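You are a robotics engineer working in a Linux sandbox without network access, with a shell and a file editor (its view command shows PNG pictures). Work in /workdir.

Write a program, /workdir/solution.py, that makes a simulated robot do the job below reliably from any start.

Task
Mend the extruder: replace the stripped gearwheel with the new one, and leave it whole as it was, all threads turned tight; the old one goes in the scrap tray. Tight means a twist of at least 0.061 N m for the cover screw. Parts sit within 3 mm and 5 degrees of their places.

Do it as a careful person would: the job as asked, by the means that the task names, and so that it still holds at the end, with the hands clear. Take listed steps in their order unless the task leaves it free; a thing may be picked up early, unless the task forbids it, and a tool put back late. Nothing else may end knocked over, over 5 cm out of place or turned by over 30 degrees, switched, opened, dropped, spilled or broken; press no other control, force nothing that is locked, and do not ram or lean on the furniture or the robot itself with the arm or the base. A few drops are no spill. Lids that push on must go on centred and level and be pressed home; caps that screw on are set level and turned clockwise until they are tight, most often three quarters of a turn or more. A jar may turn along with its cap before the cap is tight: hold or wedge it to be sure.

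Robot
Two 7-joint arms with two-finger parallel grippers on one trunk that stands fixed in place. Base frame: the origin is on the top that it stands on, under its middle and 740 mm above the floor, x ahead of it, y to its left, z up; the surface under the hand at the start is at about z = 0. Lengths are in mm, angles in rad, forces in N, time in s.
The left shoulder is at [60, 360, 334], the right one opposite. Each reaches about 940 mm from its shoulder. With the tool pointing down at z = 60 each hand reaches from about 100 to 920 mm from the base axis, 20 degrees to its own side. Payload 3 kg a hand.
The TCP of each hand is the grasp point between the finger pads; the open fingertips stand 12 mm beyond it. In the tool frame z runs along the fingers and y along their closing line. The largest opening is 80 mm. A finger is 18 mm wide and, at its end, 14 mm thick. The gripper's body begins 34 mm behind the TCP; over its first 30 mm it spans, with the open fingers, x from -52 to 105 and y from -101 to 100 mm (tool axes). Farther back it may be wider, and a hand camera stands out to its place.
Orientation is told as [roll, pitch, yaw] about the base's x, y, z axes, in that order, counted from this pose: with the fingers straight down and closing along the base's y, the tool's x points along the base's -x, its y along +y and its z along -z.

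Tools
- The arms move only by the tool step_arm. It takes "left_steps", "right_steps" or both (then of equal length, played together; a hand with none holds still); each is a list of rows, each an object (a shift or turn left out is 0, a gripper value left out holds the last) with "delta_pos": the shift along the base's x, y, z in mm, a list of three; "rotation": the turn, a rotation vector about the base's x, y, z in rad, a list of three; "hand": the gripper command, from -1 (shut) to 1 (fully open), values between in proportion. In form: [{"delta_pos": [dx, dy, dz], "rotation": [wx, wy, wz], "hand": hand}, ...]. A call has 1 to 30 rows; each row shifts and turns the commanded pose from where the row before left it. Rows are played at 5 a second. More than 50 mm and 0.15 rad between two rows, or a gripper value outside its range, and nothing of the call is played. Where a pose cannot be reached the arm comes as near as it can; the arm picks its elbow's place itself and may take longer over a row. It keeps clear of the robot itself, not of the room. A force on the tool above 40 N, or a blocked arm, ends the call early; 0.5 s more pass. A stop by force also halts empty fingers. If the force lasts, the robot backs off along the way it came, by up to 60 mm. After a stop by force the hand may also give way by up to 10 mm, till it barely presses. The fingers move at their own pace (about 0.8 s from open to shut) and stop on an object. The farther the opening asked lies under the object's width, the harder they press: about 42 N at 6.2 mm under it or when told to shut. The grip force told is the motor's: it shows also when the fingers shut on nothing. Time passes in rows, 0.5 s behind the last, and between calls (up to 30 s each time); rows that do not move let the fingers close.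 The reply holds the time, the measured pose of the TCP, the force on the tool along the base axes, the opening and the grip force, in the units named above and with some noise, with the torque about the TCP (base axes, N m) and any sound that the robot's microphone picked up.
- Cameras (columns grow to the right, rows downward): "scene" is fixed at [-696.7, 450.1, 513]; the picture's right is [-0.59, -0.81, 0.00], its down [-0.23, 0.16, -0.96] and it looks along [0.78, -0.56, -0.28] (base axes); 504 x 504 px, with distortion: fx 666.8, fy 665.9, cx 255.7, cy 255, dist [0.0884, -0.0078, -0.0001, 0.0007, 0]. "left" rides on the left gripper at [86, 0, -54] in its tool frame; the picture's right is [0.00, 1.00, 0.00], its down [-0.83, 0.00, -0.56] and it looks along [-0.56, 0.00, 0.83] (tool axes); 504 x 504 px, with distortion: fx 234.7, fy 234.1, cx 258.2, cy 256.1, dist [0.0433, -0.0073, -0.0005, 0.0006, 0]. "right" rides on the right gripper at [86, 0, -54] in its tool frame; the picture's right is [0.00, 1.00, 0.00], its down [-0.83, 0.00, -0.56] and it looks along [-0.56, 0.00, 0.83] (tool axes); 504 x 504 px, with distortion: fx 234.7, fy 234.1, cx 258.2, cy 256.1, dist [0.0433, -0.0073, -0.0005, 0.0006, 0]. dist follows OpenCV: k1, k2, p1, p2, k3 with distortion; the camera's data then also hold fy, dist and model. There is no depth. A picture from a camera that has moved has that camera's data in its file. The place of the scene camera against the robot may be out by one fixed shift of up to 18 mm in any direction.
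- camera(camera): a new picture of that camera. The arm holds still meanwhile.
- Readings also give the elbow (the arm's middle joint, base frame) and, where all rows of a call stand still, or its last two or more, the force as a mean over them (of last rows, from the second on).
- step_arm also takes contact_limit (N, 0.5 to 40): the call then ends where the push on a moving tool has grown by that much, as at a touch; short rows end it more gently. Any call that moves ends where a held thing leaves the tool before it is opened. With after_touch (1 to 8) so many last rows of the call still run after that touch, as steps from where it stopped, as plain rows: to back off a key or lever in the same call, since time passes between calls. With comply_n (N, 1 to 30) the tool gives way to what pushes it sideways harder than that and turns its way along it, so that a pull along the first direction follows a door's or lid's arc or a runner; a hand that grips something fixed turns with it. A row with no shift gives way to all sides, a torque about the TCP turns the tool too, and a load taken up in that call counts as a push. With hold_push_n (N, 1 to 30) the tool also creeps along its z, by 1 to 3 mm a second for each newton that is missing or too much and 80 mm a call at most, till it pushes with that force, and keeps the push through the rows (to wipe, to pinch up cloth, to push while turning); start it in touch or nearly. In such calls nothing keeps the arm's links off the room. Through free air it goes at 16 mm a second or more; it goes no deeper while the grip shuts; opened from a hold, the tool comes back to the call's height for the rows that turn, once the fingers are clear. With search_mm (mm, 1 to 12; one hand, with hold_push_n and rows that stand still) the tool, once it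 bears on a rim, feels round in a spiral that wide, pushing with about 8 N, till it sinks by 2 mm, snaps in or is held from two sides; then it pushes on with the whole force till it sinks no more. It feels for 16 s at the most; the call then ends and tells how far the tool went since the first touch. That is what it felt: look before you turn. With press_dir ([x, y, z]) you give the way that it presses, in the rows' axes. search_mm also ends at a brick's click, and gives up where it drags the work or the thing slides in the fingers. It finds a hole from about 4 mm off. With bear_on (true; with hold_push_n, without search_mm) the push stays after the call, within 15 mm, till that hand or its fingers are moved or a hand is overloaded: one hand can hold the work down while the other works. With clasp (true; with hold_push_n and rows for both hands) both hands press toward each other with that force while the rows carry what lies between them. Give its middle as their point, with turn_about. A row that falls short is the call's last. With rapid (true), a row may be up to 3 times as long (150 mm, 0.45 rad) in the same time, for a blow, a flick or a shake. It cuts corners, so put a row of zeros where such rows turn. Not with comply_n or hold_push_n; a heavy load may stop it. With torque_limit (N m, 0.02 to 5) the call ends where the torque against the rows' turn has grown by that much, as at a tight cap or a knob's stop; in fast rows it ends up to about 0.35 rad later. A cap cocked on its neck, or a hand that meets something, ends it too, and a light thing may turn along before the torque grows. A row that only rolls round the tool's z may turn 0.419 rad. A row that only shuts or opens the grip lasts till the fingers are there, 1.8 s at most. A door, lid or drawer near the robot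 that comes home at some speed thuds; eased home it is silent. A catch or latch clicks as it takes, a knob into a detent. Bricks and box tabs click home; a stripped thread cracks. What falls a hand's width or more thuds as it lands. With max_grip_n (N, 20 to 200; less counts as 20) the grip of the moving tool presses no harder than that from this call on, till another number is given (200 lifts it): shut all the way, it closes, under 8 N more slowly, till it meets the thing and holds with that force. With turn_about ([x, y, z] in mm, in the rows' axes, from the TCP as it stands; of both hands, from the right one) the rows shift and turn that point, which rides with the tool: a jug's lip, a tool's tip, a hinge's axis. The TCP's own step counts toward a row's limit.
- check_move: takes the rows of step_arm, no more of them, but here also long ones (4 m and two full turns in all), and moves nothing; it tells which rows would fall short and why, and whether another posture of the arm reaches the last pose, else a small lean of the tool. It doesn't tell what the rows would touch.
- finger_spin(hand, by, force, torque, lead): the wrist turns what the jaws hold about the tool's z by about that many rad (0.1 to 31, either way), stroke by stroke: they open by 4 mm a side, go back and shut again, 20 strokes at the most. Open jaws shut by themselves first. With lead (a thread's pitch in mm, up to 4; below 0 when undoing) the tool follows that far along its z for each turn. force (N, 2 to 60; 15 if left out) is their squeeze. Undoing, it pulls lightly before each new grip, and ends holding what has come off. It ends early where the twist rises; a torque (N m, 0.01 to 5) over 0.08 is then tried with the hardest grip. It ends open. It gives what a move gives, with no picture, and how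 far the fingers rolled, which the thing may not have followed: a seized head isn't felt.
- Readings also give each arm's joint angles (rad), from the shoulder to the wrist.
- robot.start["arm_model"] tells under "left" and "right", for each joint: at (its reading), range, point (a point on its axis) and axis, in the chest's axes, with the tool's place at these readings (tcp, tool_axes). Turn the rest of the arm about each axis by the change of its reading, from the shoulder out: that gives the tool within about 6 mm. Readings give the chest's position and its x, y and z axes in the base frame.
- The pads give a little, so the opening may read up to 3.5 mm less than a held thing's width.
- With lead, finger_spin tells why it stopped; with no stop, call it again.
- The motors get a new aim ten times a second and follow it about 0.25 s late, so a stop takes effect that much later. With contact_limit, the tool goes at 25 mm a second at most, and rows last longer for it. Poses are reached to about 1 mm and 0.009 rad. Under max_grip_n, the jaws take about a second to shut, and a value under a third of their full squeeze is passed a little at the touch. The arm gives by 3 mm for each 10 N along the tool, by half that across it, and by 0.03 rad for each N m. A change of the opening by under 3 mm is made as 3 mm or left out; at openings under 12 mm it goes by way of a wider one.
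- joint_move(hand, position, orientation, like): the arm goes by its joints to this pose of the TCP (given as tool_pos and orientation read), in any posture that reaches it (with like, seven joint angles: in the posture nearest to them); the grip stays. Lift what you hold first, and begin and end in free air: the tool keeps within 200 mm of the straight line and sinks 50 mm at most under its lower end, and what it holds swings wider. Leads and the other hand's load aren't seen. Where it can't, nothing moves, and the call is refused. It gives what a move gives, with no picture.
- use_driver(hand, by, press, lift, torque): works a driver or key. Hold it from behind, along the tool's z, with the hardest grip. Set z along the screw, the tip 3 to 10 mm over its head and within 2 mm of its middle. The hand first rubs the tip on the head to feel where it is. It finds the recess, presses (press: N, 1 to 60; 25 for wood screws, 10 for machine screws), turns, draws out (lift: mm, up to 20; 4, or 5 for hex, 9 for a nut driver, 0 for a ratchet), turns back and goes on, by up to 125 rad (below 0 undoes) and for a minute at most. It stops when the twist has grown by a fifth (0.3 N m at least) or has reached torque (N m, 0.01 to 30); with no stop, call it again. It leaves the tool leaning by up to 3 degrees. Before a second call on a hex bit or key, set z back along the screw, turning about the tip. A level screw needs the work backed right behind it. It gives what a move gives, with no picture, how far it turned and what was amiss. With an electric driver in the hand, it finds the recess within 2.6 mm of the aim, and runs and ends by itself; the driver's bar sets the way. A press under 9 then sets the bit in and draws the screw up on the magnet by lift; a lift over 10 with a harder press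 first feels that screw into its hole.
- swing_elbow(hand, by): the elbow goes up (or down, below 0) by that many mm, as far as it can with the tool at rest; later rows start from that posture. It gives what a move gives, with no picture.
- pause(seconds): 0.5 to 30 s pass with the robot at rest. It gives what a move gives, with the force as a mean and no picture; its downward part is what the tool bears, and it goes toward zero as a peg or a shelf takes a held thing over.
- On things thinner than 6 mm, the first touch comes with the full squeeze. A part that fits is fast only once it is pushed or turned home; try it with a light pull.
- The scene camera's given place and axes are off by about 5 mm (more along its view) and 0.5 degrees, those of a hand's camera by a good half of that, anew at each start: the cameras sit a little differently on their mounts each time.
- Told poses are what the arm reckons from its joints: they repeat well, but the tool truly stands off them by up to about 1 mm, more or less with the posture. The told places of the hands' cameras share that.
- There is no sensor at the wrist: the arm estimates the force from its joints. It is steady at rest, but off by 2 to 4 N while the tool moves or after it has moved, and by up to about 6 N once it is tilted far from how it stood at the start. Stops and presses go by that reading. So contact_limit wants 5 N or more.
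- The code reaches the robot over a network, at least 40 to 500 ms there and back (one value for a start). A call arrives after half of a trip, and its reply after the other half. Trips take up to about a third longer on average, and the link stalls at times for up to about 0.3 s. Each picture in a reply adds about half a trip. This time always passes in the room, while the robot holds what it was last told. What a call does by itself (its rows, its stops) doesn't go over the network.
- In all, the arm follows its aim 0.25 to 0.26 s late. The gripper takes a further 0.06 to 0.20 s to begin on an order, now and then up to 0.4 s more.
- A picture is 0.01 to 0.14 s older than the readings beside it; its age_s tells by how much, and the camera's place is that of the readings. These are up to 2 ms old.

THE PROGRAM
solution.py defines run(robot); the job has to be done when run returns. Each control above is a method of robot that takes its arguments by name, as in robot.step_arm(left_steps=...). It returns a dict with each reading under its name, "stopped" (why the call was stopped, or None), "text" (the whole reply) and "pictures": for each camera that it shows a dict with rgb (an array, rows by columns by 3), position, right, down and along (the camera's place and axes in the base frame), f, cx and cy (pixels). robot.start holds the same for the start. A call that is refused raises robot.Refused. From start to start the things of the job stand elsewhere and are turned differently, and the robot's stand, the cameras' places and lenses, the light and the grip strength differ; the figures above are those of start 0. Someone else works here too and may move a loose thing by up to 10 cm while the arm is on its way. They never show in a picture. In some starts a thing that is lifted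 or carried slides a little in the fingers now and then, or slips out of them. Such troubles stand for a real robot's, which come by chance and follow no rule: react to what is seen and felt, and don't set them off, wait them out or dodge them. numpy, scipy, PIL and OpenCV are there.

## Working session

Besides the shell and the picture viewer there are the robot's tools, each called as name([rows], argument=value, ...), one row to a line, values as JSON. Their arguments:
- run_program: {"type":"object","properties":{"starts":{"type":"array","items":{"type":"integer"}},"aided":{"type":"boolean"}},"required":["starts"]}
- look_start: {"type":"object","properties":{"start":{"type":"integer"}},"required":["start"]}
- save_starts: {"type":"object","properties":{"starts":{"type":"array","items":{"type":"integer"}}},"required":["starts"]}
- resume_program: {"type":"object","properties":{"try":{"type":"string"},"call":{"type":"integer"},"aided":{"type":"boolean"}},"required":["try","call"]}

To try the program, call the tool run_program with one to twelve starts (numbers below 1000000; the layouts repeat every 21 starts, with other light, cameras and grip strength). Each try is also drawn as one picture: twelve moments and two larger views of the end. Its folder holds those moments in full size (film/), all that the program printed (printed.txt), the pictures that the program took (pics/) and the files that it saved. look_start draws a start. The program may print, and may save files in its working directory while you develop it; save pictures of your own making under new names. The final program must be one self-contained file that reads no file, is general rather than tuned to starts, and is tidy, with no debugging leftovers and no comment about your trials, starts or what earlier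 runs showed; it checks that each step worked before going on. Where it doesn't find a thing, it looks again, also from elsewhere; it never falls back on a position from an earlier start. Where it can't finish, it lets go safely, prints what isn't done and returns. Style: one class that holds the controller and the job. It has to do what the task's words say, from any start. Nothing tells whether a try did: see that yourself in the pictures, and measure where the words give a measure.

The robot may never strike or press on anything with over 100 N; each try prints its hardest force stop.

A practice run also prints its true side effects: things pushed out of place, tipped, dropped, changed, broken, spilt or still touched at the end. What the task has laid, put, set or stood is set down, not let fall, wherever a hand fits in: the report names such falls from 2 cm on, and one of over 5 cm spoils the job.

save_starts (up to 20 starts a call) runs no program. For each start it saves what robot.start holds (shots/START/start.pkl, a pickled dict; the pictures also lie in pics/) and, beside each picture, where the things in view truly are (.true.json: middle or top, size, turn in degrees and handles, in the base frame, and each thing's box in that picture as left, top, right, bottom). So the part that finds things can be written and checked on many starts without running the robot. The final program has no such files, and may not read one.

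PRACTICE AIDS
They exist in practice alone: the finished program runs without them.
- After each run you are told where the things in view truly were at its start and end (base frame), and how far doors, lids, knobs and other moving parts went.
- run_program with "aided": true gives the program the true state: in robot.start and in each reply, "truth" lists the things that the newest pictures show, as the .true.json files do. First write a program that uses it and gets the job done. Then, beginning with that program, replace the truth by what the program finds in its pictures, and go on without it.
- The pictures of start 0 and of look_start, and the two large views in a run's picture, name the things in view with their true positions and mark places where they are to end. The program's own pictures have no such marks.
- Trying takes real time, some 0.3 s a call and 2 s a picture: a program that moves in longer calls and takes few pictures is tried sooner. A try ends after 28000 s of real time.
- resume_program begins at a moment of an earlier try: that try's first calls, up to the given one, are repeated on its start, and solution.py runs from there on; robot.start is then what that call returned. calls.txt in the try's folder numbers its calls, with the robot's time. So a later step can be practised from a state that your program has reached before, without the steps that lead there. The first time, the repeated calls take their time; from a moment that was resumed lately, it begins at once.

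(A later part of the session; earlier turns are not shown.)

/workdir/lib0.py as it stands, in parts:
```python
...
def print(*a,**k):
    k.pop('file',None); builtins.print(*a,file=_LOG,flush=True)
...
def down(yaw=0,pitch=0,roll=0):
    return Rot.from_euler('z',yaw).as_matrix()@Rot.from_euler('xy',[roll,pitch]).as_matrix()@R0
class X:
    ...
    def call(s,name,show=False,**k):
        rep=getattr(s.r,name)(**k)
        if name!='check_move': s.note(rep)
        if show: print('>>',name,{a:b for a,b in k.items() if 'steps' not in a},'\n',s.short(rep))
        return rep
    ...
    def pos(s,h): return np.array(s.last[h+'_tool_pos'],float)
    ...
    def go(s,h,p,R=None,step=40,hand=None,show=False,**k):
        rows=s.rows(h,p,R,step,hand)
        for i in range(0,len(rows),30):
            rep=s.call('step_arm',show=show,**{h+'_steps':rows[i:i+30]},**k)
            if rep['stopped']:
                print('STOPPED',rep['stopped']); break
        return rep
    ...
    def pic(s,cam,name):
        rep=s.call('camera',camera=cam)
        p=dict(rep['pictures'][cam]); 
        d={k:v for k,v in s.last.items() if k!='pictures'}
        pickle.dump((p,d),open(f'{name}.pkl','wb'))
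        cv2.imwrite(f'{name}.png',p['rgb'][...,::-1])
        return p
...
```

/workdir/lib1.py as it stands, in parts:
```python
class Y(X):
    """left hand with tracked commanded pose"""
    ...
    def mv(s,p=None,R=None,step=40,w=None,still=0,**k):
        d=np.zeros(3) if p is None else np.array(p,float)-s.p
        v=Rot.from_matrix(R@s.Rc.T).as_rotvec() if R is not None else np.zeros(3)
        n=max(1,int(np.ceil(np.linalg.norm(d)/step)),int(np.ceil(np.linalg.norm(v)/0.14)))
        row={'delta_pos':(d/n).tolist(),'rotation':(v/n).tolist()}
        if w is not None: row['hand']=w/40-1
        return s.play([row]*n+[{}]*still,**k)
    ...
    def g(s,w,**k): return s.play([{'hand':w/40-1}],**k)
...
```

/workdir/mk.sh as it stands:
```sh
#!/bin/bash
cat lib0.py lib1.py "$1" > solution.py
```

run_program(starts=[25,26,27,29,31,32,33,39], aided=true)

```text
start 25: the program ran to its end; ended at 223 s after 141 calls; force stops 0; side effects: none; picture: runs/023_start25/film.png
truly, at the start (base frame, mm): gearwheel middle [314.0, -334.0, 16.0], turned 3.0 degrees; extruder cover middle [253.0, -205.0, 70.0], turned -90.0 degrees; cover screw middle [253.0, -178.0, 75.0], turned -90.0 degrees; cover screw middle [253.0, -232.0, 75.0], turned -90.0 degrees; scrap top [248.0, -55.0, 4.0], turned -90.0 degrees; extruder leaflet middle [499.0, -224.0, 133.0], turned -76.0 degrees; blue hex driver middle [363.0, 90.0, 83.0], turned -90.0 degrees; red hex driver middle [256.0, -420.0, 78.0], turned -90.0 degrees; mailer leaflet middle [554.0, -760.0, 133.0], turned -90.0 degrees; scrap tray middle [248.0, -55.0, 13.0], turned -90.0 degrees; brown mailer left lid wing middle [276.0, -652.0, 2.0], turned to 0.0 degrees (shut 90.0, open 0.0); extruder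 body middle [253.0, -205.0, 37.0], turned -90.0 degrees; tool stand middle [223.0, -374.0, 23.0], turned -90.0 degrees; fan grille middle [258.0, 105.0, 16.0], turned -90.0 degrees; front cowl middle [345.0, 205.0, 15.0], turned -90.0 degrees
truly, at the end (base frame, mm): gearwheel middle [254.0, -210.0, 62.0], turned 4.0 degrees; extruder cover middle [254.0, -205.0, 70.0], turned -89.0 degrees; cover screw middle [254.0, -178.0, 80.0], turned -112.0 degrees; cover screw middle [255.0, -232.0, 80.0], turned -114.0 degrees; extruder body middle [254.0, -205.0, 37.0], turned -89.0 degrees; scrap tray middle [248.0, -55.0, 13.0], turned -90.0 degrees; tool stand middle [223.0, -374.0, 23.0], turned -90.0 degrees; red hex driver middle [256.0, -420.0, 78.0], turned -90.0 degrees; extruder leaflet middle [499.0, -224.0, 133.0], turned -76.0 degrees; purple knob middle [225.0, -551.0, 10.0], turned -75.0 degrees; brown mailer left inner wall middle [95.0, -568.0, 2.0], turned to 0.0 degrees (shut 90.0, open 0.0); brown mailer left wall top middle [95.0, -600.0, 2.0], turned to 0.0 degrees (shut 90.0, open 0.0)
truly, parts that move: brown mailer left lid wing turns from 90 (shut) to 0 (open) degrees: 0 at the start, 0 to 0 on the way, 0 at the end; brown mailer left inner wall turns from 90 (shut) to 0 (open) degrees: 0 at the start, 0 to 0 on the way, 0 at the end; brown mailer left wall top turns from 90 (shut) to 0 (open) degrees: 0 at the start, 0 to 0 on the way, 0 at the end; brown mailer left back ear turns from 90 (shut) to 0 (open) degrees: 0 at the start, 0 to 0 on the way, 0 at the end; brown mailer left outer wall turns from 90 (shut) to 0 (open) degrees: 0 at the start, 0 to 0 on the way, 0 at the end; brown mailer lid turns from 90 (shut) to 0 (open) degrees: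 -0 at the start, -0 to -0 on the way, -0 at the end; brown mailer tuck flap turns from 90 (shut) to 0 (open) degrees: -0 at the start, -0 to -0 on the way, -0 at the end

start 26: the program ran to its end; ended at 270 s after 143 calls; force stops 0; side effects: none; picture: runs/023_start26/film.png
truly, at the start (base frame, mm): gearwheel middle [149.0, -101.0, 16.0], turned 83.0 degrees; extruder cover middle [253.0, -205.0, 70.0], turned -90.0 degrees; cover screw middle [253.0, -178.0, 75.0], turned -90.0 degrees; cover screw middle [253.0, -232.0, 75.0], turned -90.0 degrees; stripped gearwheel middle [253.0, -210.0, 62.0], turned -90.0 degrees; scrap top [248.0, -55.0, 4.0], turned -90.0 degrees; red hex driver middle [220.0, -423.0, 78.0], turned -115.0 degrees; purple knob middle [225.0, -551.0, 10.0], turned -75.0 degrees; tool stand middle [210.0, -368.0, 23.0], turned -115.0 degrees; extruder leaflet middle [443.0, -240.0, 133.0], turned -97.0 degrees; brown mailer left lid wing middle [276.0, -652.0, 2.0], turned to 0.0 degrees (shut 90.0, open 0.0); brown mailer left back ear middle [184.0, -638.0, 2.0], turned to 0.0 degrees (shut 90.0, open 0.0); extruder body middle [253.0, -205.0, 37.0], turned -90.0 degrees; brown mailer left inner wall middle [95.0, -568.0, 2.0], turned to 0.0 degrees (shut 90.0, open 0.0); brown mailer left wall top middle [95.0, -600.0, 2.0], turned to 0.0 degrees (shut 90.0, open 0.0); brown mailer left outer wall middle [95.0, -632.0, 2.0], turned to 0.0 degrees (shut 90.0, open 0.0)
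truly, at the end (base frame, mm): gearwheel middle [253.0, -210.0, 62.0], turned 83.0 degrees; extruder cover middle [172.0, -241.0, 8.0], turned -90.0 degrees; cover screw middle [172.0, -214.0, 13.0], turned -112.0 degrees; cover screw middle [172.0, -268.0, 13.0], turned -111.0 degrees; stripped gearwheel middle [248.0, -55.0, 20.0], turned -90.0 degrees; scrap top [248.0, -55.0, 4.0], turned -90.0 degrees; extruder body middle [253.0, -205.0, 37.0], turned -90.0 degrees; extruder leaflet middle [443.0, -240.0, 133.0], turned -97.0 degrees; scrap tray middle [248.0, -55.0, 13.0], turned -90.0 degrees; tool stand middle [210.0, -368.0, 23.0], turned -115.0 degrees; red hex driver middle [220.0, -423.0, 78.0], turned -115.0 degrees; fan grille middle [258.0, 105.0, 16.0], turned -90.0 degrees; purple knob middle [225.0, -551.0, 10.0], turned -75.0 degrees; brown mailer left inner wall middle [95.0, -568.0, 2.0], turned to 0.0 degrees (shut 90.0, open 0.0); brown mailer left wall top middle [95.0, -600.0, 2.0], turned to 0.0 degrees (shut 90.0, open 0.0)
truly, parts that move: brown mailer left lid wing turns from 90 (shut) to 0 (open) degrees: 0 at the start, 0 to 0 on the way, 0 at the end; brown mailer left back ear turns from 90 (shut) to 0 (open) degrees: 0 at the start, 0 to 0 on the way, 0 at the end; brown mailer left inner wall turns from 90 (shut) to 0 (open) degrees: 0 at the start, 0 to 0 on the way, 0 at the end; brown mailer left wall top turns from 90 (shut) to 0 (open) degrees: 0 at the start, 0 to 0 on the way, 0 at the end; brown mailer left outer wall turns from 90 (shut) to 0 (open) degrees: 0 at the start, 0 to 0 on the way, 0 at the end

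start 27: the program ran to its end; ended at 247 s after 141 calls; force stops 0; side effects: none; picture: runs/023_start27/film.png
truly, at the start (base frame, mm): gearwheel middle [318.0, -357.0, 16.0], turned 18.0 degrees; extruder cover middle [253.0, -205.0, 70.0], turned -90.0 degrees; cover screw middle [253.0, -178.0, 75.0], turned -90.0 degrees; cover screw middle [253.0, -232.0, 75.0], turned -90.0 degrees; scrap top [248.0, -55.0, 4.0], turned -90.0 degrees; extruder leaflet middle [478.0, -230.0, 133.0], turned -84.0 degrees; red hex driver middle [270.0, -441.0, 78.0], turned -88.0 degrees; blue hex driver middle [363.0, 90.0, 83.0], turned -90.0 degrees; mailer leaflet middle [554.0, -760.0, 133.0], turned -90.0 degrees; light switch rocker middle [734.0, -750.0, 453.0], turned to 7.0 degrees (shut -7.0, open 7.0); purple knob middle [225.0, -551.0, 10.0], turned -75.0 degrees; tool stand middle [235.0, -396.0, 23.0], turned -88.0 degrees; brown mailer left lid wing middle [276.0, -652.0, 2.0], turned to 0.0 degrees (shut 90.0, open 0.0); scrap tray middle [248.0, -55.0, 13.0], turned -90.0 degrees; print head leaflet middle [532.0, 335.0, 133.0], turned -90.0 degrees; brown mailer tuck flap middle [360.0, -760.0, 2.0], turned to -0.0 degrees (shut 90.0, open 0.0)
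truly, at the end (base frame, mm): gearwheel middle [251.0, -210.0, 65.0], turned 12.0 degrees; extruder cover middle [342.0, -205.0, 13.0], turned -143.0 degrees; stripped gearwheel middle [248.0, -56.0, 20.0], turned -89.0 degrees; scrap top [248.0, -55.0, 4.0], turned -90.0 degrees; extruder body middle [255.0, -204.0, 37.0], turned -89.0 degrees; scrap tray middle [248.0, -55.0, 13.0], turned -90.0 degrees; extruder leaflet middle [478.0, -230.0, 133.0], turned -84.0 degrees; tool stand middle [235.0, -396.0, 23.0], turned -88.0 degrees; red hex driver middle [270.0, -441.0, 78.0], turned -88.0 degrees; blue hex driver middle [363.0, 90.0, 83.0], turned -90.0 degrees; fan grille middle [258.0, 105.0, 16.0], turned -90.0 degrees; purple knob middle [225.0, -551.0, 10.0], turned -75.0 degrees; brown mailer left inner wall middle [95.0, -568.0, 2.0], turned to 0.0 degrees (shut 90.0, open 0.0); front cowl middle [345.0, 205.0, 15.0], turned -90.0 degrees; brown mailer left wall top middle [95.0, -600.0, 2.0], turned to 0.0 degrees (shut 90.0, open 0.0)
truly, parts that move: light switch rocker turns from -7 (shut) to 7 (open) degrees: 7 at the start, 7 to 7 on the way, 7 at the end; brown mailer left lid wing turns from 90 (shut) to 0 (open) degrees: 0 at the start, 0 to 0 on the way, 0 at the end; brown mailer tuck flap turns from 90 (shut) to 0 (open) degrees: -0 at the start, -0 to -0 on the way, -0 at the end; brown mailer left inner wall turns from 90 (shut) to 0 (open) degrees: 0 at the start, 0 to 0 on the way, 0 at the end; brown mailer left back ear turns from 90 (shut) to 0 (open) degrees: 0 at the start, 0 to 0 on the way, 0 at the end; brown mailer left wall top turns from 90 (shut) to 0 (open) degrees: 0 at the start, 0 to 0 on the way, 0 at the end; brown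 mailer left outer wall turns from 90 (shut) to 0 (open) degrees: 0 at the start, 0 to 0 on the way, 0 at the end; brown mailer lid turns from 90 (shut) to 0 (open) degrees: -0 at the start, -0 to -0 on the way, -0 at the end

start 29: the program ran to its end; ended at 209 s after 141 calls; force stops 0; side effects: none; picture: runs/023_start29/film.png
truly, at the start (base frame, mm): gearwheel middle [319.0, -366.0, 16.0], turned -69.0 degrees; extruder cover middle [253.0, -205.0, 70.0], turned -90.0 degrees; cover screw middle [253.0, -178.0, 75.0], turned -90.0 degrees; cover screw middle [253.0, -232.0, 75.0], turned -90.0 degrees; stripped gearwheel middle [253.0, -210.0, 62.0], turned -90.0 degrees; scrap top [248.0, -55.0, 4.0], turned -90.0 degrees; red hex driver middle [247.0, -417.0, 78.0], turned -77.0 degrees; extruder leaflet middle [471.0, -216.0, 133.0], turned -89.0 degrees; blue hex driver middle [363.0, 90.0, 83.0], turned -90.0 degrees; mailer leaflet middle [554.0, -760.0, 133.0], turned -90.0 degrees; purple knob middle [225.0, -551.0, 10.0], turned -75.0 degrees; brown mailer left lid wing middle [276.0, -652.0, 2.0], turned to 0.0 degrees (shut 90.0, open 0.0); tool stand middle [204.0, -380.0, 23.0], turned -77.0 degrees; brown mailer tuck flap middle [360.0, -760.0, 2.0], turned to -0.0 degrees (shut 90.0, open 0.0); print head leaflet middle [532.0, 335.0, 133.0], turned -90.0 degrees; extruder body middle [253.0, -205.0, 37.0], turned -90.0 degrees
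truly, at the end (base frame, mm): gearwheel middle [254.0, -210.0, 62.0], turned -69.0 degrees; extruder cover middle [254.0, -205.0, 70.0], turned -89.0 degrees; cover screw middle [254.0, -178.0, 80.0], turned -114.0 degrees; cover screw middle [254.0, -232.0, 80.0], turned -112.0 degrees; stripped gearwheel middle [248.0, -54.0, 20.0], turned -90.0 degrees; scrap top [248.0, -55.0, 4.0], turned -90.0 degrees; extruder body middle [254.0, -205.0, 37.0], turned -89.0 degrees; scrap tray middle [248.0, -55.0, 13.0], turned -90.0 degrees; red hex driver middle [247.0, -417.0, 78.0], turned -77.0 degrees; extruder leaflet middle [477.0, -215.0, 133.0], turned -88.0 degrees; tool stand middle [204.0, -380.0, 23.0], turned -77.0 degrees; blue hex driver middle [363.0, 90.0, 83.0], turned -90.0 degrees; fan grille middle [258.0, 105.0, 16.0], turned -90.0 degrees; purple knob middle [225.0, -551.0, 10.0], turned -75.0 degrees; cowl screw middle [253.0, 179.0, 17.0], turned -90.0 degrees; brown mailer left inner wall middle [95.0, -568.0, 2.0], turned to 0.0 degrees (shut 90.0, open 0.0)
truly, parts that move: brown mailer left lid wing turns from 90 (shut) to 0 (open) degrees: 0 at the start, 0 to 0 on the way, 0 at the end; brown mailer tuck flap turns from 90 (shut) to 0 (open) degrees: -0 at the start, -0 to -0 on the way, -0 at the end; brown mailer left inner wall turns from 90 (shut) to 0 (open) degrees: 0 at the start, 0 to 0 on the way, 0 at the end; brown mailer left wall top turns from 90 (shut) to 0 (open) degrees: 0 at the start, 0 to 0 on the way, 0 at the end; brown mailer lid turns from 90 (shut) to 0 (open) degrees: -0 at the start, -0 to -0 on the way, -0 at the end; brown mailer left back ear turns from 90 (shut) to 0 (open) degrees: 0 at the start, 0 to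 0 on the way, 0 at the end

start 31: the program ran to its end; ended at 245 s after 143 calls; force stops 1, the hardest at 40 N; side effects: none; picture: runs/023_start31/film.png
truly, at the start (base frame, mm): gearwheel middle [119.0, -107.0, 16.0], turned -108.0 degrees; extruder cover middle [253.0, -205.0, 70.0], turned -90.0 degrees; cover screw middle [253.0, -178.0, 75.0], turned -90.0 degrees; cover screw middle [253.0, -232.0, 75.0], turned -90.0 degrees; stripped gearwheel middle [253.0, -210.0, 62.0], turned -90.0 degrees; scrap top [248.0, -55.0, 4.0], turned -90.0 degrees; extruder leaflet middle [475.0, -227.0, 133.0], turned -101.0 degrees; red hex driver middle [238.0, -429.0, 78.0], turned -101.0 degrees; blue hex driver middle [363.0, 90.0, 83.0], turned -90.0 degrees; tool stand middle [214.0, -378.0, 23.0], turned -101.0 degrees; purple knob middle [225.0, -551.0, 10.0], turned -75.0 degrees; extruder body middle [253.0, -205.0, 37.0], turned -90.0 degrees; brown mailer left lid wing middle [276.0, -652.0, 2.0], turned to 0.0 degrees (shut 90.0, open 0.0)
truly, at the end (base frame, mm): gearwheel middle [255.0, -210.0, 62.0], turned -108.0 degrees; extruder cover middle [202.0, -231.0, 13.0], turned -90.0 degrees; cover screw middle [200.0, -205.0, 18.0], turned -91.0 degrees; cover screw middle [200.0, -258.0, 18.0], turned -90.0 degrees; extruder body middle [255.0, -205.0, 37.0], turned -90.0 degrees; scrap tray middle [248.0, -55.0, 13.0], turned -90.0 degrees; extruder leaflet middle [475.0, -227.0, 133.0], turned -101.0 degrees; tool stand middle [214.0, -378.0, 23.0], turned -101.0 degrees; red hex driver middle [238.0, -429.0, 78.0], turned -101.0 degrees; fan grille middle [258.0, 105.0, 16.0], turned -90.0 degrees; purple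 knob middle [225.0, -551.0, 10.0], turned -75.0 degrees; cowl screw middle [253.0, 179.0, 17.0], turned -90.0 degrees; brown mailer left inner wall middle [95.0, -568.0, 2.0], turned to 0.0 degrees (shut 90.0, open 0.0); front cowl middle [345.0, 205.0, 15.0], turned -90.0 degrees; cowl screw middle [253.0, 221.0, 17.0], turned -90.0 degrees; brown mailer left wall top middle [95.0, -600.0, 2.0], turned to 0.0 degrees (shut 90.0, open 0.0)
truly, parts that move: brown mailer left lid wing turns from 90 (shut) to 0 (open) degrees: 0 at the start, 0 to 0 on the way, 0 at the end; brown mailer left inner wall turns from 90 (shut) to 0 (open) degrees: 0 at the start, 0 to 0 on the way, 0 at the end; brown mailer left back ear turns from 90 (shut) to 0 (open) degrees: 0 at the start, 0 to 0 on the way, 0 at the end; brown mailer left wall top turns from 90 (shut) to 0 (open) degrees: 0 at the start, 0 to 0 on the way, 0 at the end

start 32: the program ran to its end; ended at 231 s after 141 calls; force stops 0; side effects: none; picture: runs/023_start32/film.png
truly, at the start (base frame, mm): gearwheel middle [279.0, -309.0, 16.0], turned 27.0 degrees; extruder cover middle [253.0, -205.0, 70.0], turned -90.0 degrees; cover screw middle [253.0, -178.0, 75.0], turned -90.0 degrees; cover screw middle [253.0, -232.0, 75.0], turned -90.0 degrees; scrap top [248.0, -55.0, 4.0], turned -90.0 degrees; red hex driver middle [237.0, -438.0, 78.0], turned -87.0 degrees; brown mailer left lid wing middle [276.0, -652.0, 2.0], turned to 0.0 degrees (shut 90.0, open 0.0); purple knob middle [225.0, -551.0, 10.0], turned -75.0 degrees; mailer leaflet middle [554.0, -760.0, 133.0], turned -90.0 degrees; brown mailer tuck flap middle [360.0, -760.0, 2.0], turned to -0.0 degrees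 (shut 90.0, open 0.0); extruder leaflet middle [475.0, -199.0, 133.0], turned -96.0 degrees; brown mailer left back ear middle [184.0, -638.0, 2.0], turned to 0.0 degrees (shut 90.0, open 0.0); brown mailer lid middle [275.0, -760.0, 2.0], turned to -0.0 degrees (shut 90.0, open 0.0); tool stand middle [201.0, -394.0, 23.0], turned -87.0 degrees; brown mailer back wall middle [186.0, -760.0, 2.0], turned to -0.0 degrees (shut 90.0, open 0.0); brown mailer right lid wing middle [276.0, -868.0, 2.0], turned to 0.0 degrees (shut 90.0, open 0.0)
truly, at the end (base frame, mm): gearwheel middle [253.0, -209.0, 62.0], turned 27.0 degrees; extruder cover middle [253.0, -204.0, 70.0], turned -90.0 degrees; cover screw middle [253.0, -177.0, 80.0], turned -94.0 degrees; cover screw middle [253.0, -231.0, 80.0], turned -90.0 degrees; stripped gearwheel middle [248.0, -56.0, 20.0], turned -90.0 degrees; scrap top [248.0, -55.0, 4.0], turned -90.0 degrees; extruder body middle [253.0, -204.0, 37.0], turned -90.0 degrees; scrap tray middle [248.0, -55.0, 13.0], turned -90.0 degrees; extruder leaflet middle [475.0, -199.0, 133.0], turned -96.0 degrees; tool stand middle [201.0, -394.0, 23.0], turned -87.0 degrees; red hex driver middle [237.0, -438.0, 78.0], turned -87.0 degrees; blue hex driver middle [363.0, 90.0, 83.0], turned -90.0 degrees; purple knob middle [225.0, -551.0, 10.0], turned -75.0 degrees; brown mailer left inner wall middle [95.0, -568.0, 2.0], turned to 0.0 degrees (shut 90.0, open 0.0); brown mailer left wall top middle [95.0, -600.0, 2.0], turned to 0.0 degrees (shut 90.0, open 0.0)
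truly, parts that move: brown mailer left lid wing turns from 90 (shut) to 0 (open) degrees: 0 at the start, 0 to 0 on the way, 0 at the end; brown mailer tuck flap turns from 90 (shut) to 0 (open) degrees: -0 at the start, -0 to -0 on the way, -0 at the end; brown mailer left back ear turns from 90 (shut) to 0 (open) degrees: 0 at the start, 0 to 0 on the way, 0 at the end; brown mailer lid turns from 90 (shut) to 0 (open) degrees: -0 at the start, -0 to -0 on the way, -0 at the end; brown mailer back wall turns from 90 (shut) to 0 (open) degrees: -0 at the start, -0 to -0 on the way, -0 at the end; brown mailer right lid wing turns from 90 (shut) to 0 (open) degrees: 0 at the start, 0 to 0 on the way, 0 at the end; brown mailer left inner wall turns from 90 (shut) to 0 (open) degrees: 0 at the start, 0 to 0 on the way, 0 at the end; brown mailer left wall top turns from 90 (shut) to 0 (open) degrees: 0 at the start, 0 to 0 on the way, 0 at the end

start 33: the program ran to its end; ended at 274 s after 141 calls; force stops 0; side effects: none; picture: runs/023_start33/film.png
truly, at the start (base frame, mm): gearwheel middle [346.0, -366.0, 16.0], turned -31.0 degrees; extruder cover middle [253.0, -205.0, 70.0], turned -90.0 degrees; cover screw middle [253.0, -178.0, 75.0], turned -90.0 degrees; cover screw middle [253.0, -232.0, 75.0], turned -90.0 degrees; stripped gearwheel middle [253.0, -210.0, 62.0], turned -90.0 degrees; scrap top [248.0, -55.0, 4.0], turned -90.0 degrees; blue hex driver middle [363.0, 90.0, 83.0], turned -90.0 degrees; red hex driver middle [241.0, -405.0, 78.0], turned -70.0 degrees; extruder leaflet middle [507.0, -207.0, 133.0], turned -99.0 degrees; purple knob middle [225.0, -551.0, 10.0], turned -75.0 degrees; fan grille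 middle [258.0, 105.0, 16.0], turned -90.0 degrees; brown mailer left lid wing middle [276.0, -652.0, 2.0], turned to 0.0 degrees (shut 90.0, open 0.0); front cowl middle [345.0, 205.0, 15.0], turned -90.0 degrees; scrap tray middle [248.0, -55.0, 13.0], turned -90.0 degrees; tool stand middle [194.0, -373.0, 23.0], turned -70.0 degrees; brown mailer left back ear middle [184.0, -638.0, 2.0], turned to 0.0 degrees (shut 90.0, open 0.0)
truly, at the end (base frame, mm): gearwheel middle [254.0, -211.0, 62.0], turned -28.0 degrees; extruder cover middle [254.0, -206.0, 70.0], turned -89.0 degrees; cover screw middle [254.0, -179.0, 80.0], turned -113.0 degrees; cover screw middle [255.0, -233.0, 80.0], turned -113.0 degrees; extruder body middle [254.0, -206.0, 37.0], turned -89.0 degrees; scrap tray middle [248.0, -55.0, 13.0], turned -90.0 degrees; red hex driver middle [241.0, -405.0, 78.0], turned -70.0 degrees; tool stand middle [194.0, -373.0, 23.0], turned -70.0 degrees; extruder leaflet middle [524.0, -209.0, 133.0], turned -96.0 degrees; blue hex driver middle [363.0, 90.0, 83.0], turned -90.0 degrees; fan grille middle [258.0, 105.0, 16.0], turned -90.0 degrees; purple knob middle [225.0, -551.0, 10.0], turned -75.0 degrees; cowl screw middle [253.0, 179.0, 17.0], turned -90.0 degrees; brown mailer left inner wall middle [95.0, -568.0, 2.0], turned to 0.0 degrees (shut 90.0, open 0.0); front cowl middle [345.0, 205.0, 15.0], turned -90.0 degrees; cowl screw middle [253.0, 221.0, 17.0], turned -90.0 degrees
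truly, parts that move: brown mailer left lid wing turns from 90 (shut) to 0 (open) degrees: 0 at the start, 0 to 0 on the way, 0 at the end; brown mailer left back ear turns from 90 (shut) to 0 (open) degrees: 0 at the start, 0 to 0 on the way, 0 at the end; brown mailer left inner wall turns from 90 (shut) to 0 (open) degrees: 0 at the start, 0 to 0 on the way, 0 at the end; brown mailer left wall top turns from 90 (shut) to 0 (open) degrees: 0 at the start, 0 to 0 on the way, 0 at the end; brown mailer tuck flap turns from 90 (shut) to 0 (open) degrees: -0 at the start, -0 to -0 on the way, -0 at the end; brown mailer lid turns from 90 (shut) to 0 (open) degrees: -0 at the start, -0 to -0 on the way, -0 at the end

start 39: the program ran to its end; ended at 272 s after 141 calls; force stops 0; side effects: none; picture: runs/023_start39/film.png
truly, at the start (base frame, mm): gearwheel middle [306.0, -350.0, 16.0], turned -165.0 degrees; extruder cover middle [253.0, -205.0, 70.0], turned -90.0 degrees; cover screw middle [253.0, -178.0, 75.0], turned -90.0 degrees; cover screw middle [253.0, -232.0, 75.0], turned -90.0 degrees; scrap top [248.0, -55.0, 4.0], turned -90.0 degrees; extruder leaflet middle [497.0, -217.0, 133.0], turned -100.0 degrees; blue hex driver middle [363.0, 90.0, 83.0], turned -90.0 degrees; red hex driver middle [224.0, -420.0, 78.0], turned -91.0 degrees; mailer leaflet middle [554.0, -760.0, 133.0], turned -90.0 degrees; purple knob middle [225.0, -551.0, 10.0], turned -75.0 degrees; brown mailer left lid wing middle [276.0, -652.0, 2.0], turned to 0.0 degrees (shut 90.0, open 0.0); print head leaflet middle [532.0, 335.0, 133.0], turned -90.0 degrees; light switch rocker middle [734.0, -750.0, 453.0], turned to 7.0 degrees (shut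 -7.0, open 7.0); brown mailer tuck flap middle [360.0, -760.0, 2.0], turned to -0.0 degrees (shut 90.0, open 0.0); front cowl middle [345.0, 205.0, 15.0], turned -90.0 degrees; tool stand middle [191.0, -374.0, 23.0], turned -91.0 degrees
truly, at the end (base frame, mm): gearwheel middle [255.0, -208.0, 62.0], turned -165.0 degrees; extruder cover middle [254.0, -203.0, 70.0], turned -90.0 degrees; cover screw middle [254.0, -176.0, 80.0], turned -90.0 degrees; cover screw middle [255.0, -230.0, 80.0], turned -123.0 degrees; stripped gearwheel middle [248.0, -55.0, 20.0], turned -90.0 degrees; scrap top [248.0, -55.0, 4.0], turned -90.0 degrees; extruder body middle [255.0, -203.0, 37.0], turned -90.0 degrees; scrap tray middle [248.0, -55.0, 13.0], turned -90.0 degrees; red hex driver middle [224.0, -420.0, 78.0], turned -91.0 degrees; tool stand middle [191.0, -374.0, 23.0], turned -91.0 degrees; extruder leaflet middle [497.0, -217.0, 133.0], turned -100.0 degrees; blue hex driver middle [363.0, 90.0, 83.0], turned -90.0 degrees; fan grille middle [258.0, 105.0, 16.0], turned -90.0 degrees; purple knob middle [225.0, -551.0, 10.0], turned -75.0 degrees; brown mailer left inner wall middle [95.0, -568.0, 2.0], turned to 0.0 degrees (shut 90.0, open 0.0); front cowl middle [345.0, 205.0, 15.0], turned -90.0 degrees
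truly, parts that move: brown mailer left lid wing turns from 90 (shut) to 0 (open) degrees: 0 at the start, 0 to 0 on the way, 0 at the end; light switch rocker turns from -7 (shut) to 7 (open) degrees: 7 at the start, 7 to 7 on the way, 7 at the end; brown mailer tuck flap turns from 90 (shut) to 0 (open) degrees: -0 at the start, -0 to -0 on the way, -0 at the end; brown mailer left inner wall turns from 90 (shut) to 0 (open) degrees: 0 at the start, 0 to 0 on the way, 0 at the end; brown mailer left back ear turns from 90 (shut) to 0 (open) degrees: 0 at the start, 0 to 0 on the way, 0 at the end; brown mailer left wall top turns from 90 (shut) to 0 (open) degrees: 0 at the start, 0 to 0 on the way, 0 at the end; brown mailer left outer wall turns from 90 (shut) to 0 (open) degrees: 0 at the start, 0 to 0 on the way, 0 at the end; brown mailer lid turns from 90 (shut) to 0 (open) degrees: -0 at the start, -0 to -0 on the way, -0 at the end
```

```bash
cd /workdir; for d in runs/023*; do echo $d; grep -E "ODD|LOST|Error|left the" $d/log.txt | cut -c1-200; tail -1 $d/log.txt| cut -c1-200; done
```

```text
runs/023_start25
ODD None {'taken': ''}
ODD None {'taken': ''}
ODD None {'taken': ''}
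ODD None {'taken': ''}
ODD None {'taken': ''}
ODD None {'taken': ''}
ODD None {'taken': ''}
ODD None {'taken': ''}
ODD None {'taken': ''}
ODD None {'taken': ''}
ODD None {'taken': ''}
ODD 165.3 {'stopped in row 7 (left hand)': "the force on the tool changed by as much as was asked; the commanded pose now lies on the row's line, as far along as the tool got"}
ODD None {'taken': ''}
ODD None {'taken': ''}
ODD None {'taken': ''}
ODD None {'taken': ''}
ODD None {'taken': ''}
ODD None {'taken': ''}
ODD 181.4 {'stopped in row 7 (left hand)': "the force on the tool changed by as much as was asked; the commanded pose now lies on the row's line, as far along as the tool got"}
ODD None {'taken': ''}
ODD None {'taken': ''}
ODD None {'taken': ''}
ODD None {'taken': ''}
ODD None {'taken': ''}
ODD None {'taken': ''}
ODD None {'taken': ''}
ODD None {'taken': ''}
ODD None {'taken': ''}
ODD None {'taken': ''}
ODD None {'taken': ''}
ODD None {'taken': ''}
ODD None {'taken': ''}
ODD None {'taken': ''}
ODD None {'taken': ''}
ODD 219.7 {'stopped in row 10 (left hand)': "the force on the tool changed by as much as was asked; the commanded pose now lies on the row's line, as far along as the tool got"}
ODD None {'taken': ''}
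ODD None {'taken': ''}
end      t=222.8 p=[254, -206, 130] w=56.2 new[254,-210,62]y4t0 cov[254,-205,70]y-89t0 scr[254,-178,80]y-112t0 scr[255,-232,80]y-114t0
runs/023_start26
ODD None {'taken': ''}
ODD None {'taken': ''}
ODD None {'taken': ''}
ODD None {'taken': ''}
ODD None {'taken': ''}
ODD None {'taken': ''}
ODD None {'taken': ''}
ODD None {'taken': ''}
ODD None {'taken': ''}
ODD 182.6 {'left hand out of reach, approached as far as the arm can': "row 6 (row 6: the arm would meet the robot's body; short by 17.0 mm and 0.0 rad)"}
ODD None {'taken': ''}
ODD 184.3 {'left hand out of reach, approached as far as the arm can': "row 1 (row 1: the arm would meet the robot's body; short by 16.0 mm and 0.0 rad)"}
ODD None {'taken': ''}
ODD 203.6 {'left hand out of reach, approached as far as the arm can': 'row 4 (row 4: the arm would meet the other arm; short by 10.0 mm and 0.0 rad)'}
ODD None {'taken': ''}
ODD None {'taken': ''}
ODD None {'taken': ''}
ODD None {'taken': ''}
ODD None {'taken': ''}
ODD None {'taken': ''}
ODD 220.9 {'stopped in row 8 (left hand)': "the force on the tool changed by as much as was asked; the commanded pose now lies on the row's line, as far along as the tool got"}
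ODD None {'taken': ''}
ODD None {'taken': ''}
ODD None {'taken': ''}
ODD None {'taken': ''}
ODD None {'taken': ''}
ODD None {'taken': ''}
ODD None {'taken': ''}
ODD None {'taken': ''}
ODD 246.6 {'stopped in row 16 (left hand)': "the force on the tool changed by as much as was asked; the commanded pose now lies on the row's line, as far along as the tool got"}
ODD None {'taken': ''}
ODD None {'taken': ''}
ODD None {'taken': ''}
ODD 254.3 {'left hand out of reach, approached as far as the arm can': "row 1 (row 1: the arm would meet the robot's body; short by 6.0 mm and 0.0 rad)"}
ODD None {'taken': ''}
ODD None {'taken': ''}
ODD None {'taken': ''}
ODD None {'taken': ''}
ODD 264.8 {'stopped in row 5 (left hand)': "the force on the tool changed by as much as was asked; the commanded pose now lies on the row's line, as far along as the tool got"}
ODD None {'taken': ''}
ODD None {'taken': ''}
end      t=268.8 p=[252, -205, 129] w=55.6 scr[172,-214,13]y-112t0 scr[172,-268,13]y-111t0
runs/023_start27
ODD None {'taken': ''}
ODD None {'taken': ''}
ODD None {'taken': ''}
ODD None {'taken': ''}
ODD None {'taken': ''}
ODD None {'taken': ''}
ODD None {'taken': ''}
ODD None {'taken': ''}
ODD None {'taken': ''}
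ODD None {'taken': ''}
ODD None {'taken': ''}
ODD 182.2 {'stopped in row 7 (left hand)': "the force on the tool changed by as much as was asked; the commanded pose now lies on the row's line, as far along as the tool got"}
ODD None {'taken': ''}
ODD None {'taken': ''}
ODD None {'taken': ''}
ODD None {'taken': ''}
ODD None {'taken': ''}
ODD None {'taken': ''}
ODD 201.0 {'stopped in row 8 (left hand)': "the force on the tool changed by as much as was asked; the commanded pose now lies on the row's line, as far along as the tool got"}
ODD None {'taken': ''}
ODD None {'taken': ''}
ODD None {'taken': ''}
ODD None {'taken': ''}
ODD None {'taken': ''}
ODD None {'taken': ''}
ODD None {'taken': ''}
ODD None {'taken': ''}
ODD 224.4 {'stopped in row 10 (left hand)': "the force on the tool changed by as much as was asked; the commanded pose now lies on the row's line, as far along as the tool got"}
ODD None {'taken': ''}
ODD None {'taken': ''}
ODD None {'taken': ''}
ODD None {'taken': ''}
ODD None {'taken': ''}
ODD None {'taken': ''}
ODD None {'taken': ''}
ODD 243.1 {'stopped in row 5 (left hand)': "the force on the tool changed by as much as was asked; the commanded pose now lies on the row's line, as far along as the tool got"}
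ODD None {'taken': ''}
ODD None {'taken': ''}
end      t=246.6 p=[255, -204, 130] w=56.0 new[251,-210,65]y12t17 cov[342,-205,13]y-143t165 scr[372,-206,4]y-121t88 scr[338,-224,4]y110t89
runs/023_start29
ODD None {'taken': ''}
ODD None {'taken': ''}
ODD None {'taken': ''}
ODD None {'taken': ''}
ODD None {'taken': ''}
ODD None {'taken': ''}
ODD None {'taken': ''}
ODD None {'taken': ''}
ODD None {'taken': ''}
ODD None {'taken': ''}
ODD None {'taken': ''}
ODD 157.9 {'stopped in row 5 (left hand)': "the force on the tool changed by as much as was asked; the commanded pose now lies on the row's line, as far along as the tool got"}
ODD None {'taken': ''}
ODD None {'taken': ''}
ODD None {'taken': ''}
ODD None {'taken': ''}
ODD None {'taken': ''}
ODD None {'taken': ''}
ODD 172.4 {'stopped in row 7 (left hand)': "the force on the tool changed by as much as was asked; the commanded pose now lies on the row's line, as far along as the tool got"}
ODD None {'taken': ''}
ODD None {'taken': ''}
ODD None {'taken': ''}
ODD None {'taken': ''}
ODD None {'taken': ''}
ODD None {'taken': ''}
ODD None {'taken': ''}
ODD None {'taken': ''}
ODD 190.8 {'stopped in row 9 (left hand)': "the force on the tool changed by as much as was asked; the commanded pose now lies on the row's line, as far along as the tool got"}
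ODD None {'taken': ''}
ODD None {'taken': ''}
ODD None {'taken': ''}
ODD None {'taken': ''}
ODD None {'taken': ''}
ODD None {'taken': ''}
ODD None {'taken': ''}
ODD 205.9 {'stopped in row 12 (left hand)': "the force on the tool changed by as much as was asked; the commanded pose now lies on the row's line, as far along as the tool got"}
ODD None {'taken': ''}
ODD None {'taken': ''}
end      t=208.6 p=[254, -206, 130] w=56.5 cov[254,-205,70]y-89t0 scr[254,-178,80]y-114t0 scr[254,-232,80]y-112t0
runs/023_start31
ODD None {'taken': ''}
ODD None {'taken': ''}
ODD None {'taken': ''}
ODD None {'taken': ''}
ODD None {'taken': ''}
ODD None {'taken': ''}
ODD None {'taken': ''}
ODD None {'taken': ''}
ODD None {'taken': ''}
ODD 170.1 {'left hand out of reach, approached as far as the arm can': 'row 4 (row 4: the arm would meet the other arm; short by 7.0 mm and 0.0 rad)'}
ODD None {'taken': ''}
ODD 171.4 {'left hand out of reach, approached as far as the arm can': 'row 1 (row 1: the arm would meet the other arm; short by 20.0 mm and 0.0 rad)'}
ODD None {'taken': ''}
ODD 189.2 {'heard': 'thud'}
ODD 190.1 {'left hand out of reach, approached as far as the arm can': 'row 1 (row 1: the arm would meet the other arm; short by 19.0 mm and 0.0 rad)'}
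ODD None {'taken': ''}
ODD None {'taken': ''}
ODD None {'taken': ''}
ODD None {'taken': ''}
ODD None {'taken': ''}
ODD None {'taken': ''}
ODD 204.3 {'stopped in row 7 (left hand)': "the force on the tool changed by as much as was asked; the commanded pose now lies on the row's line, as far along as the tool got"}
ODD None {'taken': ''}
ODD None {'taken': ''}
ODD None {'taken': ''}
ODD None {'taken': ''}
ODD None {'taken': ''}
ODD None {'taken': ''}
ODD None {'taken': ''}
ODD None {'taken': ''}
ODD 226.0 {'stopped in row 16 (left hand)': "the force on the tool changed by as much as was asked; the commanded pose now lies on the row's line, as far along as the tool got"}
ODD None {'taken': ''}
ODD None {'taken': ''}
ODD None {'taken': ''}
ODD 232.5 {'stops so far': '1, the hardest at 40 N', 'stopped in row 5 (left hand)': 'the force on the tool passed its limit at 40 N (the readings are from after the stop); the commanded pose is now t
ODD None {'taken': ''}
ODD 234.2 {'stops so far': '1, the hardest at 40 N'}
ODD None {'taken': ''}
ODD 236.0 {'stops so far': '1, the hardest at 40 N'}
ODD None {'taken': ''}
ODD 237.7 {'stops so far': '1, the hardest at 40 N'}
ODD None {'taken': ''}
ODD 239.1 {'stops so far': '1, the hardest at 40 N'}
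ODD 240.9 {'stops so far': '1, the hardest at 40 N', 'stopped in row 5 (left hand)': "the force on the tool changed by as much as was asked; the commanded pose now lies on the row's line, as far along
ODD None {'taken': ''}
ODD 242.9 {'stops so far': '1, the hardest at 40 N'}
ODD 244.6 {'stops so far': '1, the hardest at 40 N'}
ODD None {'taken': ''}
end      t=244.6 p=[255, -204, 130] w=56.2 scr[200,-205,18]y-91t18 scr[200,-258,18]y-90t18
runs/023_start32
ODD None {'taken': ''}
ODD None {'taken': ''}
ODD None {'taken': ''}
ODD None {'taken': ''}
ODD None {'taken': ''}
ODD None {'taken': ''}
ODD None {'taken': ''}
ODD None {'taken': ''}
ODD None {'taken': ''}
ODD None {'taken': ''}
ODD None {'taken': ''}
ODD 172.9 {'stopped in row 7 (left hand)': "the force on the tool changed by as much as was asked; the commanded pose now lies on the row's line, as far along as the tool got"}
ODD None {'taken': ''}
ODD None {'taken': ''}
ODD None {'taken': ''}
ODD None {'taken': ''}
ODD None {'taken': ''}
ODD None {'taken': ''}
ODD 189.1 {'stopped in row 8 (left hand)': "the force on the tool changed by as much as was asked; the commanded pose now lies on the row's line, as far along as the tool got"}
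ODD None {'taken': ''}
ODD None {'taken': ''}
ODD None {'taken': ''}
ODD None {'taken': ''}
ODD None {'taken': ''}
ODD None {'taken': ''}
ODD None {'taken': ''}
ODD None {'taken': ''}
ODD 210.4 {'stopped in row 16 (left hand)': "the force on the tool changed by as much as was asked; the commanded pose now lies on the row's line, as far along as the tool got"}
ODD None {'taken': ''}
ODD None {'taken': ''}
ODD None {'taken': ''}
ODD None {'taken': ''}
ODD None {'taken': ''}
ODD None {'taken': ''}
ODD None {'taken': ''}
ODD 227.6 {'stopped in row 10 (left hand)': "the force on the tool changed by as much as was asked; the commanded pose now lies on the row's line, as far along as the tool got"}
ODD None {'taken': ''}
ODD None {'taken': ''}
end      t=230.6 p=[252, -204, 129] w=56.2 cov[253,-204,70]y-90t0 scr[253,-177,80]y-94t0 scr[253,-231,80]y-90t0
runs/023_start33
ODD None {'taken': ''}
ODD None {'taken': ''}
ODD None {'taken': ''}
ODD None {'taken': ''}
ODD None {'taken': ''}
ODD None {'taken': ''}
ODD None {'taken': ''}
ODD None {'taken': ''}
ODD None {'taken': ''}
ODD None {'taken': ''}
ODD None {'taken': ''}
ODD 196.9 {'stopped in row 6 (left hand)': "the force on the tool changed by as much as was asked; the commanded pose now lies on the row's line, as far along as the tool got"}
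ODD None {'taken': ''}
ODD None {'taken': ''}
ODD None {'taken': ''}
ODD None {'taken': ''}
ODD None {'taken': ''}
ODD None {'taken': ''}
ODD 219.5 {'stopped in row 9 (left hand)': "the force on the tool changed by as much as was asked; the commanded pose now lies on the row's line, as far along as the tool got"}
ODD None {'taken': ''}
ODD None {'taken': ''}
ODD None {'taken': ''}
ODD None {'taken': ''}
ODD None {'taken': ''}
ODD None {'taken': ''}
ODD None {'taken': ''}
ODD None {'taken': ''}
ODD 246.5 {'stopped in row 10 (left hand)': "the force on the tool changed by as much as was asked; the commanded pose now lies on the row's line, as far along as the tool got"}
ODD None {'taken': ''}
ODD None {'taken': ''}
ODD None {'taken': ''}
ODD None {'taken': ''}
ODD None {'taken': ''}
ODD None {'taken': ''}
ODD None {'taken': ''}
ODD 268.6 {'stopped in row 8 (left hand)': "the force on the tool changed by as much as was asked; the commanded pose now lies on the row's line, as far along as the tool got"}
ODD None {'taken': ''}
ODD None {'taken': ''}
end      t=272.7 p=[254, -206, 130] w=56.1 cov[254,-206,70]y-89t0 scr[254,-179,80]y-113t0 scr[255,-233,80]y-113t0
runs/023_start39
ODD None {'taken': ''}
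ODD None {'taken': ''}
ODD None {'taken': ''}
ODD None {'taken': ''}
ODD None {'taken': ''}
ODD None {'taken': ''}
ODD None {'taken': ''}
ODD None {'taken': ''}
ODD None {'taken': ''}
ODD None {'taken': ''}
ODD None {'taken': ''}
ODD 193.4 {'stopped in row 7 (left hand)': "the force on the tool changed by as much as was asked; the commanded pose now lies on the row's line, as far along as the tool got"}
ODD None {'taken': ''}
ODD None {'taken': ''}
ODD None {'taken': ''}
ODD None {'taken': ''}
ODD None {'taken': ''}
ODD None {'taken': ''}
ODD 215.1 {'stopped in row 8 (left hand)': "the force on the tool changed by as much as was asked; the commanded pose now lies on the row's line, as far along as the tool got"}
ODD None {'taken': ''}
ODD None {'taken': ''}
ODD None {'taken': ''}
ODD None {'taken': ''}
ODD None {'taken': ''}
ODD None {'taken': ''}
ODD None {'taken': ''}
ODD None {'taken': ''}
ODD 244.2 {'stopped in row 16 (left hand)': "the force on the tool changed by as much as was asked; the commanded pose now lies on the row's line, as far along as the tool got"}
ODD None {'taken': ''}
ODD None {'taken': ''}
ODD None {'taken': ''}
ODD None {'taken': ''}
ODD None {'taken': ''}
ODD None {'taken': ''}
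ODD None {'taken': ''}
ODD 267.2 {'stopped in row 12 (left hand)': "the force on the tool changed by as much as was asked; the commanded pose now lies on the row's line, as far along as the tool got"}
ODD None {'taken': ''}
ODD None {'taken': ''}
end      t=271.2 p=[256, -204, 130] w=56.1 cov[254,-203,70]y-90t0 scr[254,-176,80]y-90t0 scr[255,-230,80]y-123t0
```

```bash
cd /workdir && grep -v -E "^ODD|^STOP" runs/023_start31/log.txt | sed -n '7,14p' | cut -c1-150; echo; grep -v -E "^ODD|^STOP" runs/023_start27/log.txt | sed -n '21,28p' | cut -c1-110; echo; for s in 25 26 27 29 31 32 33 39; do echo -n "$s: "; grep -o -E "(tray|drv|body)\[[^ ]*" runs/023_start$s/log.txt | sort -u | grep -v body | tr '\n' ' '; grep -E "^(grip|lift|carried|low)" runs/023_start$s/log.txt | python3 -c "
import sys,re
out=[]
for l in sys.stdin:
    p=eval(re.search(r'p=(\[.*?\])',l).group(1)); 
    for n,c,t in re.findall(r'(new|old|cov)(\[.*?\])y-?\d+t(\d+)',l):
        c=eval(c); d=[a-b for a,b in zip(c,p)]
        if abs(d[0])+abs(d[1])<20: out.append(f'{n[0]}{d[2]}'+(f't{t}' if int(t)>1 else '')+(f'({d[0]},{d[1]})' if abs(d[0])>1 or abs(d[1])>1 else ''))
print(' '.join(out))"; done
```

```text
grip     t=164.1 p=[254, -205, 80] w=39.4 scr[255,-178,80]y-92t0 scr[255,-232,80]y-90t0
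lift     t=166.6 p=[254, -205, 90] w=39.4 cov[255,-205,80]y-90t0 scr[255,-178,86]y-92t0 scr[254,-232,86]y-90t0
lift     t=168.3 p=[254, -205, 103] w=39.4 cov[254,-205,93]y-90t0 scr[254,-178,98]y-92t0 scr[254,-232,98]y-90t0
carried  t=170.1 p=[197, -231, 103] w=39.4 cov[198,-231,93]y-90t0 scr[198,-204,98]y-92t0 scr[197,-258,98]y-90t0
low      t=171.4 p=[197, -231, 103] w=39.4 scr[198,-204,98]y-92t0 scr[198,-258,98]y-90t0
parked   t=190.1 p=[196, -231, 102] w=56.3 cov[202,-231,13]y-90t18 scr[200,-205,18]y-91t18 scr[200,-258,18]y-90t18
ov old   t=191.6 p=[255, -210, 111] w=40.3 scr[200,-205,18]y-91t18 scr[200,-258,18]y-90t18
grip     t=195.0 p=[255, -210, 68] w=24.0 scr[200,-205,18]y-91t18 scr[200,-258,18]y-90t18 body[255,-205,37]y-90t0

at new   t=211.7 p=[318, -356, 21] w=45.1 scr[147,-148,13]y-113t0 scr[147,-202,13]y-112t0
grip     t=213.5 p=[317, -356, 20] w=24.1 scr[147,-148,13]y-113t0 scr[147,-202,13]y-112t0
lift     t=216.0 p=[318, -356, 103] w=24.1 new[318,-357,98]y18t0 scr[147,-148,13]y-113t0 scr[147,-202,13]y-112
carried  t=219.0 p=[255, -208, 102] w=24.1 new[254,-209,97]y18t10 scr[147,-148,13]y-113t0 scr[147,-202,13]y-11
low      t=221.1 p=[255, -209, 79] w=24.1 new[254,-209,73]y18t10 scr[147,-148,13]y-113t0 scr[147,-202,13]y-112
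in       t=224.4 p=[255, -208, 73] w=24.1 new[254,-209,68]y18t10 scr[147,-148,13]y-113t0 scr[147,-202,13]y-112
free     t=227.8 p=[254, -210, 111] w=36.1 new[251,-210,65]y13t20 scr[147,-148,13]y-113t0 scr[147,-202,13]y-11
ov cov   t=229.7 p=[148, -175, 110] w=60.2 scr[147,-148,13]y-113t0 scr[147,-202,13]y-112t0

25: drv[256,-420,78]y-90t1 tray[248,-55,13]y-90t0 c-10 c-10 c-10 c-10 o-4 o-5 o-5 o-4 n-4 n-5 n-5 c-9 c-10 c-9
26: drv[220,-423,78]y-115t1 tray[248,-55,13]y-90t0 c-11 c-10 c-10 c-10 o-5 o-6 o-4 n-4 n-5 n-5 n-4
27: drv[270,-441,78]y-88t1 tray[248,-55,13]y-90t0 c-10 o-18(0,-5) c-10 c-10 c-10 c-10 o-6 o-5(0,-2) o-6 n-5 n-5t10 n-6t10 c-10 c-9
29: drv[247,-417,78]y-77t1 tray[248,-55,13]y-90t0 c-11 c-10 c-15 c-15 o-6 o-6 o-6 o-6 n-5 n-5 n-5 c-10 c-9
31: drv[238,-429,78]y-101t1 tray[248,-55,13]y-90t0 c-10 c-10 c-10 o-6 o-7 o-6 n-4 n-4 n-4 n-5
32: drv[237,-438,78]y-87t1 tray[248,-55,13]y-90t0 c-10 c-10 c-10 c-10 c-10 o-6 o-6 o-7 n-4 n-5 n-4 n-4 c-10 c-10(0,-2) c-10
33: drv[241,-405,78]y-70t1 tray[248,-55,13]y-90t0 o-18(0,-5) c-10 c-10 c-10 c-10 o-6 o-6 o-5 n-5(0,-2) n-5(-1,-2) n-4(0,-2) c-10 c-10 c-10
39: drv[224,-420,78]y-91t1 tray[248,-55,13]y-90t0 c-10 c-11 c-10 c-11 c-10 o-5 o-6 o-6 o-6 n-4 n-4 n-5 n-4 c-10 c-10
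```

```bash
cd /workdir && cat > e18.py <<'E'
@safe
def run(robot):
    x=Y(robot)
    p=x.pos('right')
    x.call('step_arm',right_steps=[{'delta_pos':[0,0,(480-p[2])/5]}]*5)
    x.mv([420,-20,430],down(0),w=40)
    # right camera looks along +y
    R=down(np.pi/2,-0.95)
    x.go('right',[420,-330,470],R)
    print(x.pos('right'),x.pos('left'))
    x.call('pause',seconds=0.5)
    x.pic('right','h0')
    x.mv(None,down(-np.pi/2)); x.pic('right','h1')
    x.g(0); x.mv(None,down(-np.pi)) ; x.pic('right','h2')
    x.mv(None,down(-np.pi*1.5)) ; x.pic('right','h3')
E
./mk.sh e18.py
```

```text
(no output)
```

run_program(starts=[6], aided=true)

```text
start 6: the program ran to its end; ended at 20 s after 12 calls; force stops 0; side effects: none; picture: runs/024_start6/film.png
truly, at the start (base frame, mm): gearwheel middle [318.0, -357.0, 16.0], turned 18.0 degrees; extruder cover middle [253.0, -205.0, 70.0], turned -90.0 degrees; cover screw middle [253.0, -178.0, 75.0], turned -90.0 degrees; cover screw middle [253.0, -232.0, 75.0], turned -90.0 degrees; stripped gearwheel middle [253.0, -210.0, 62.0], turned -90.0 degrees; scrap top [248.0, -55.0, 4.0], turned -90.0 degrees; red hex driver middle [270.0, -441.0, 78.0], turned -88.0 degrees; blue hex driver middle [363.0, 90.0, 83.0], turned -90.0 degrees; extruder leaflet middle [478.0, -230.0, 133.0], turned -84.0 degrees; tool stand middle [235.0, -396.0, 23.0], turned -88.0 degrees; purple knob middle [225.0, -551.0, 10.0], turned -75.0 degrees; fan grille middle [258.0, 105.0, 16.0], turned -90.0 degrees; scrap tray middle [248.0, -55.0, 13.0], turned -90.0 degrees; front cowl middle [345.0, 205.0, 15.0], turned -90.0 degrees; extruder body middle [253.0, -205.0, 37.0], turned -90.0 degrees; print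 head leaflet middle [532.0, 335.0, 133.0], turned -90.0 degrees
truly, at the end (base frame, mm): gearwheel middle [318.0, -357.0, 16.0], turned 18.0 degrees; extruder cover middle [253.0, -205.0, 70.0], turned -90.0 degrees; cover screw middle [253.0, -178.0, 75.0], turned -90.0 degrees; cover screw middle [253.0, -232.0, 75.0], turned -90.0 degrees; stripped gearwheel middle [253.0, -210.0, 62.0], turned -90.0 degrees; scrap top [248.0, -55.0, 4.0], turned -90.0 degrees; blue hex driver middle [363.0, 90.0, 83.0], turned -90.0 degrees; extruder leaflet middle [478.0, -230.0, 133.0], turned -84.0 degrees; red hex driver middle [270.0, -441.0, 78.0], turned -88.0 degrees
```

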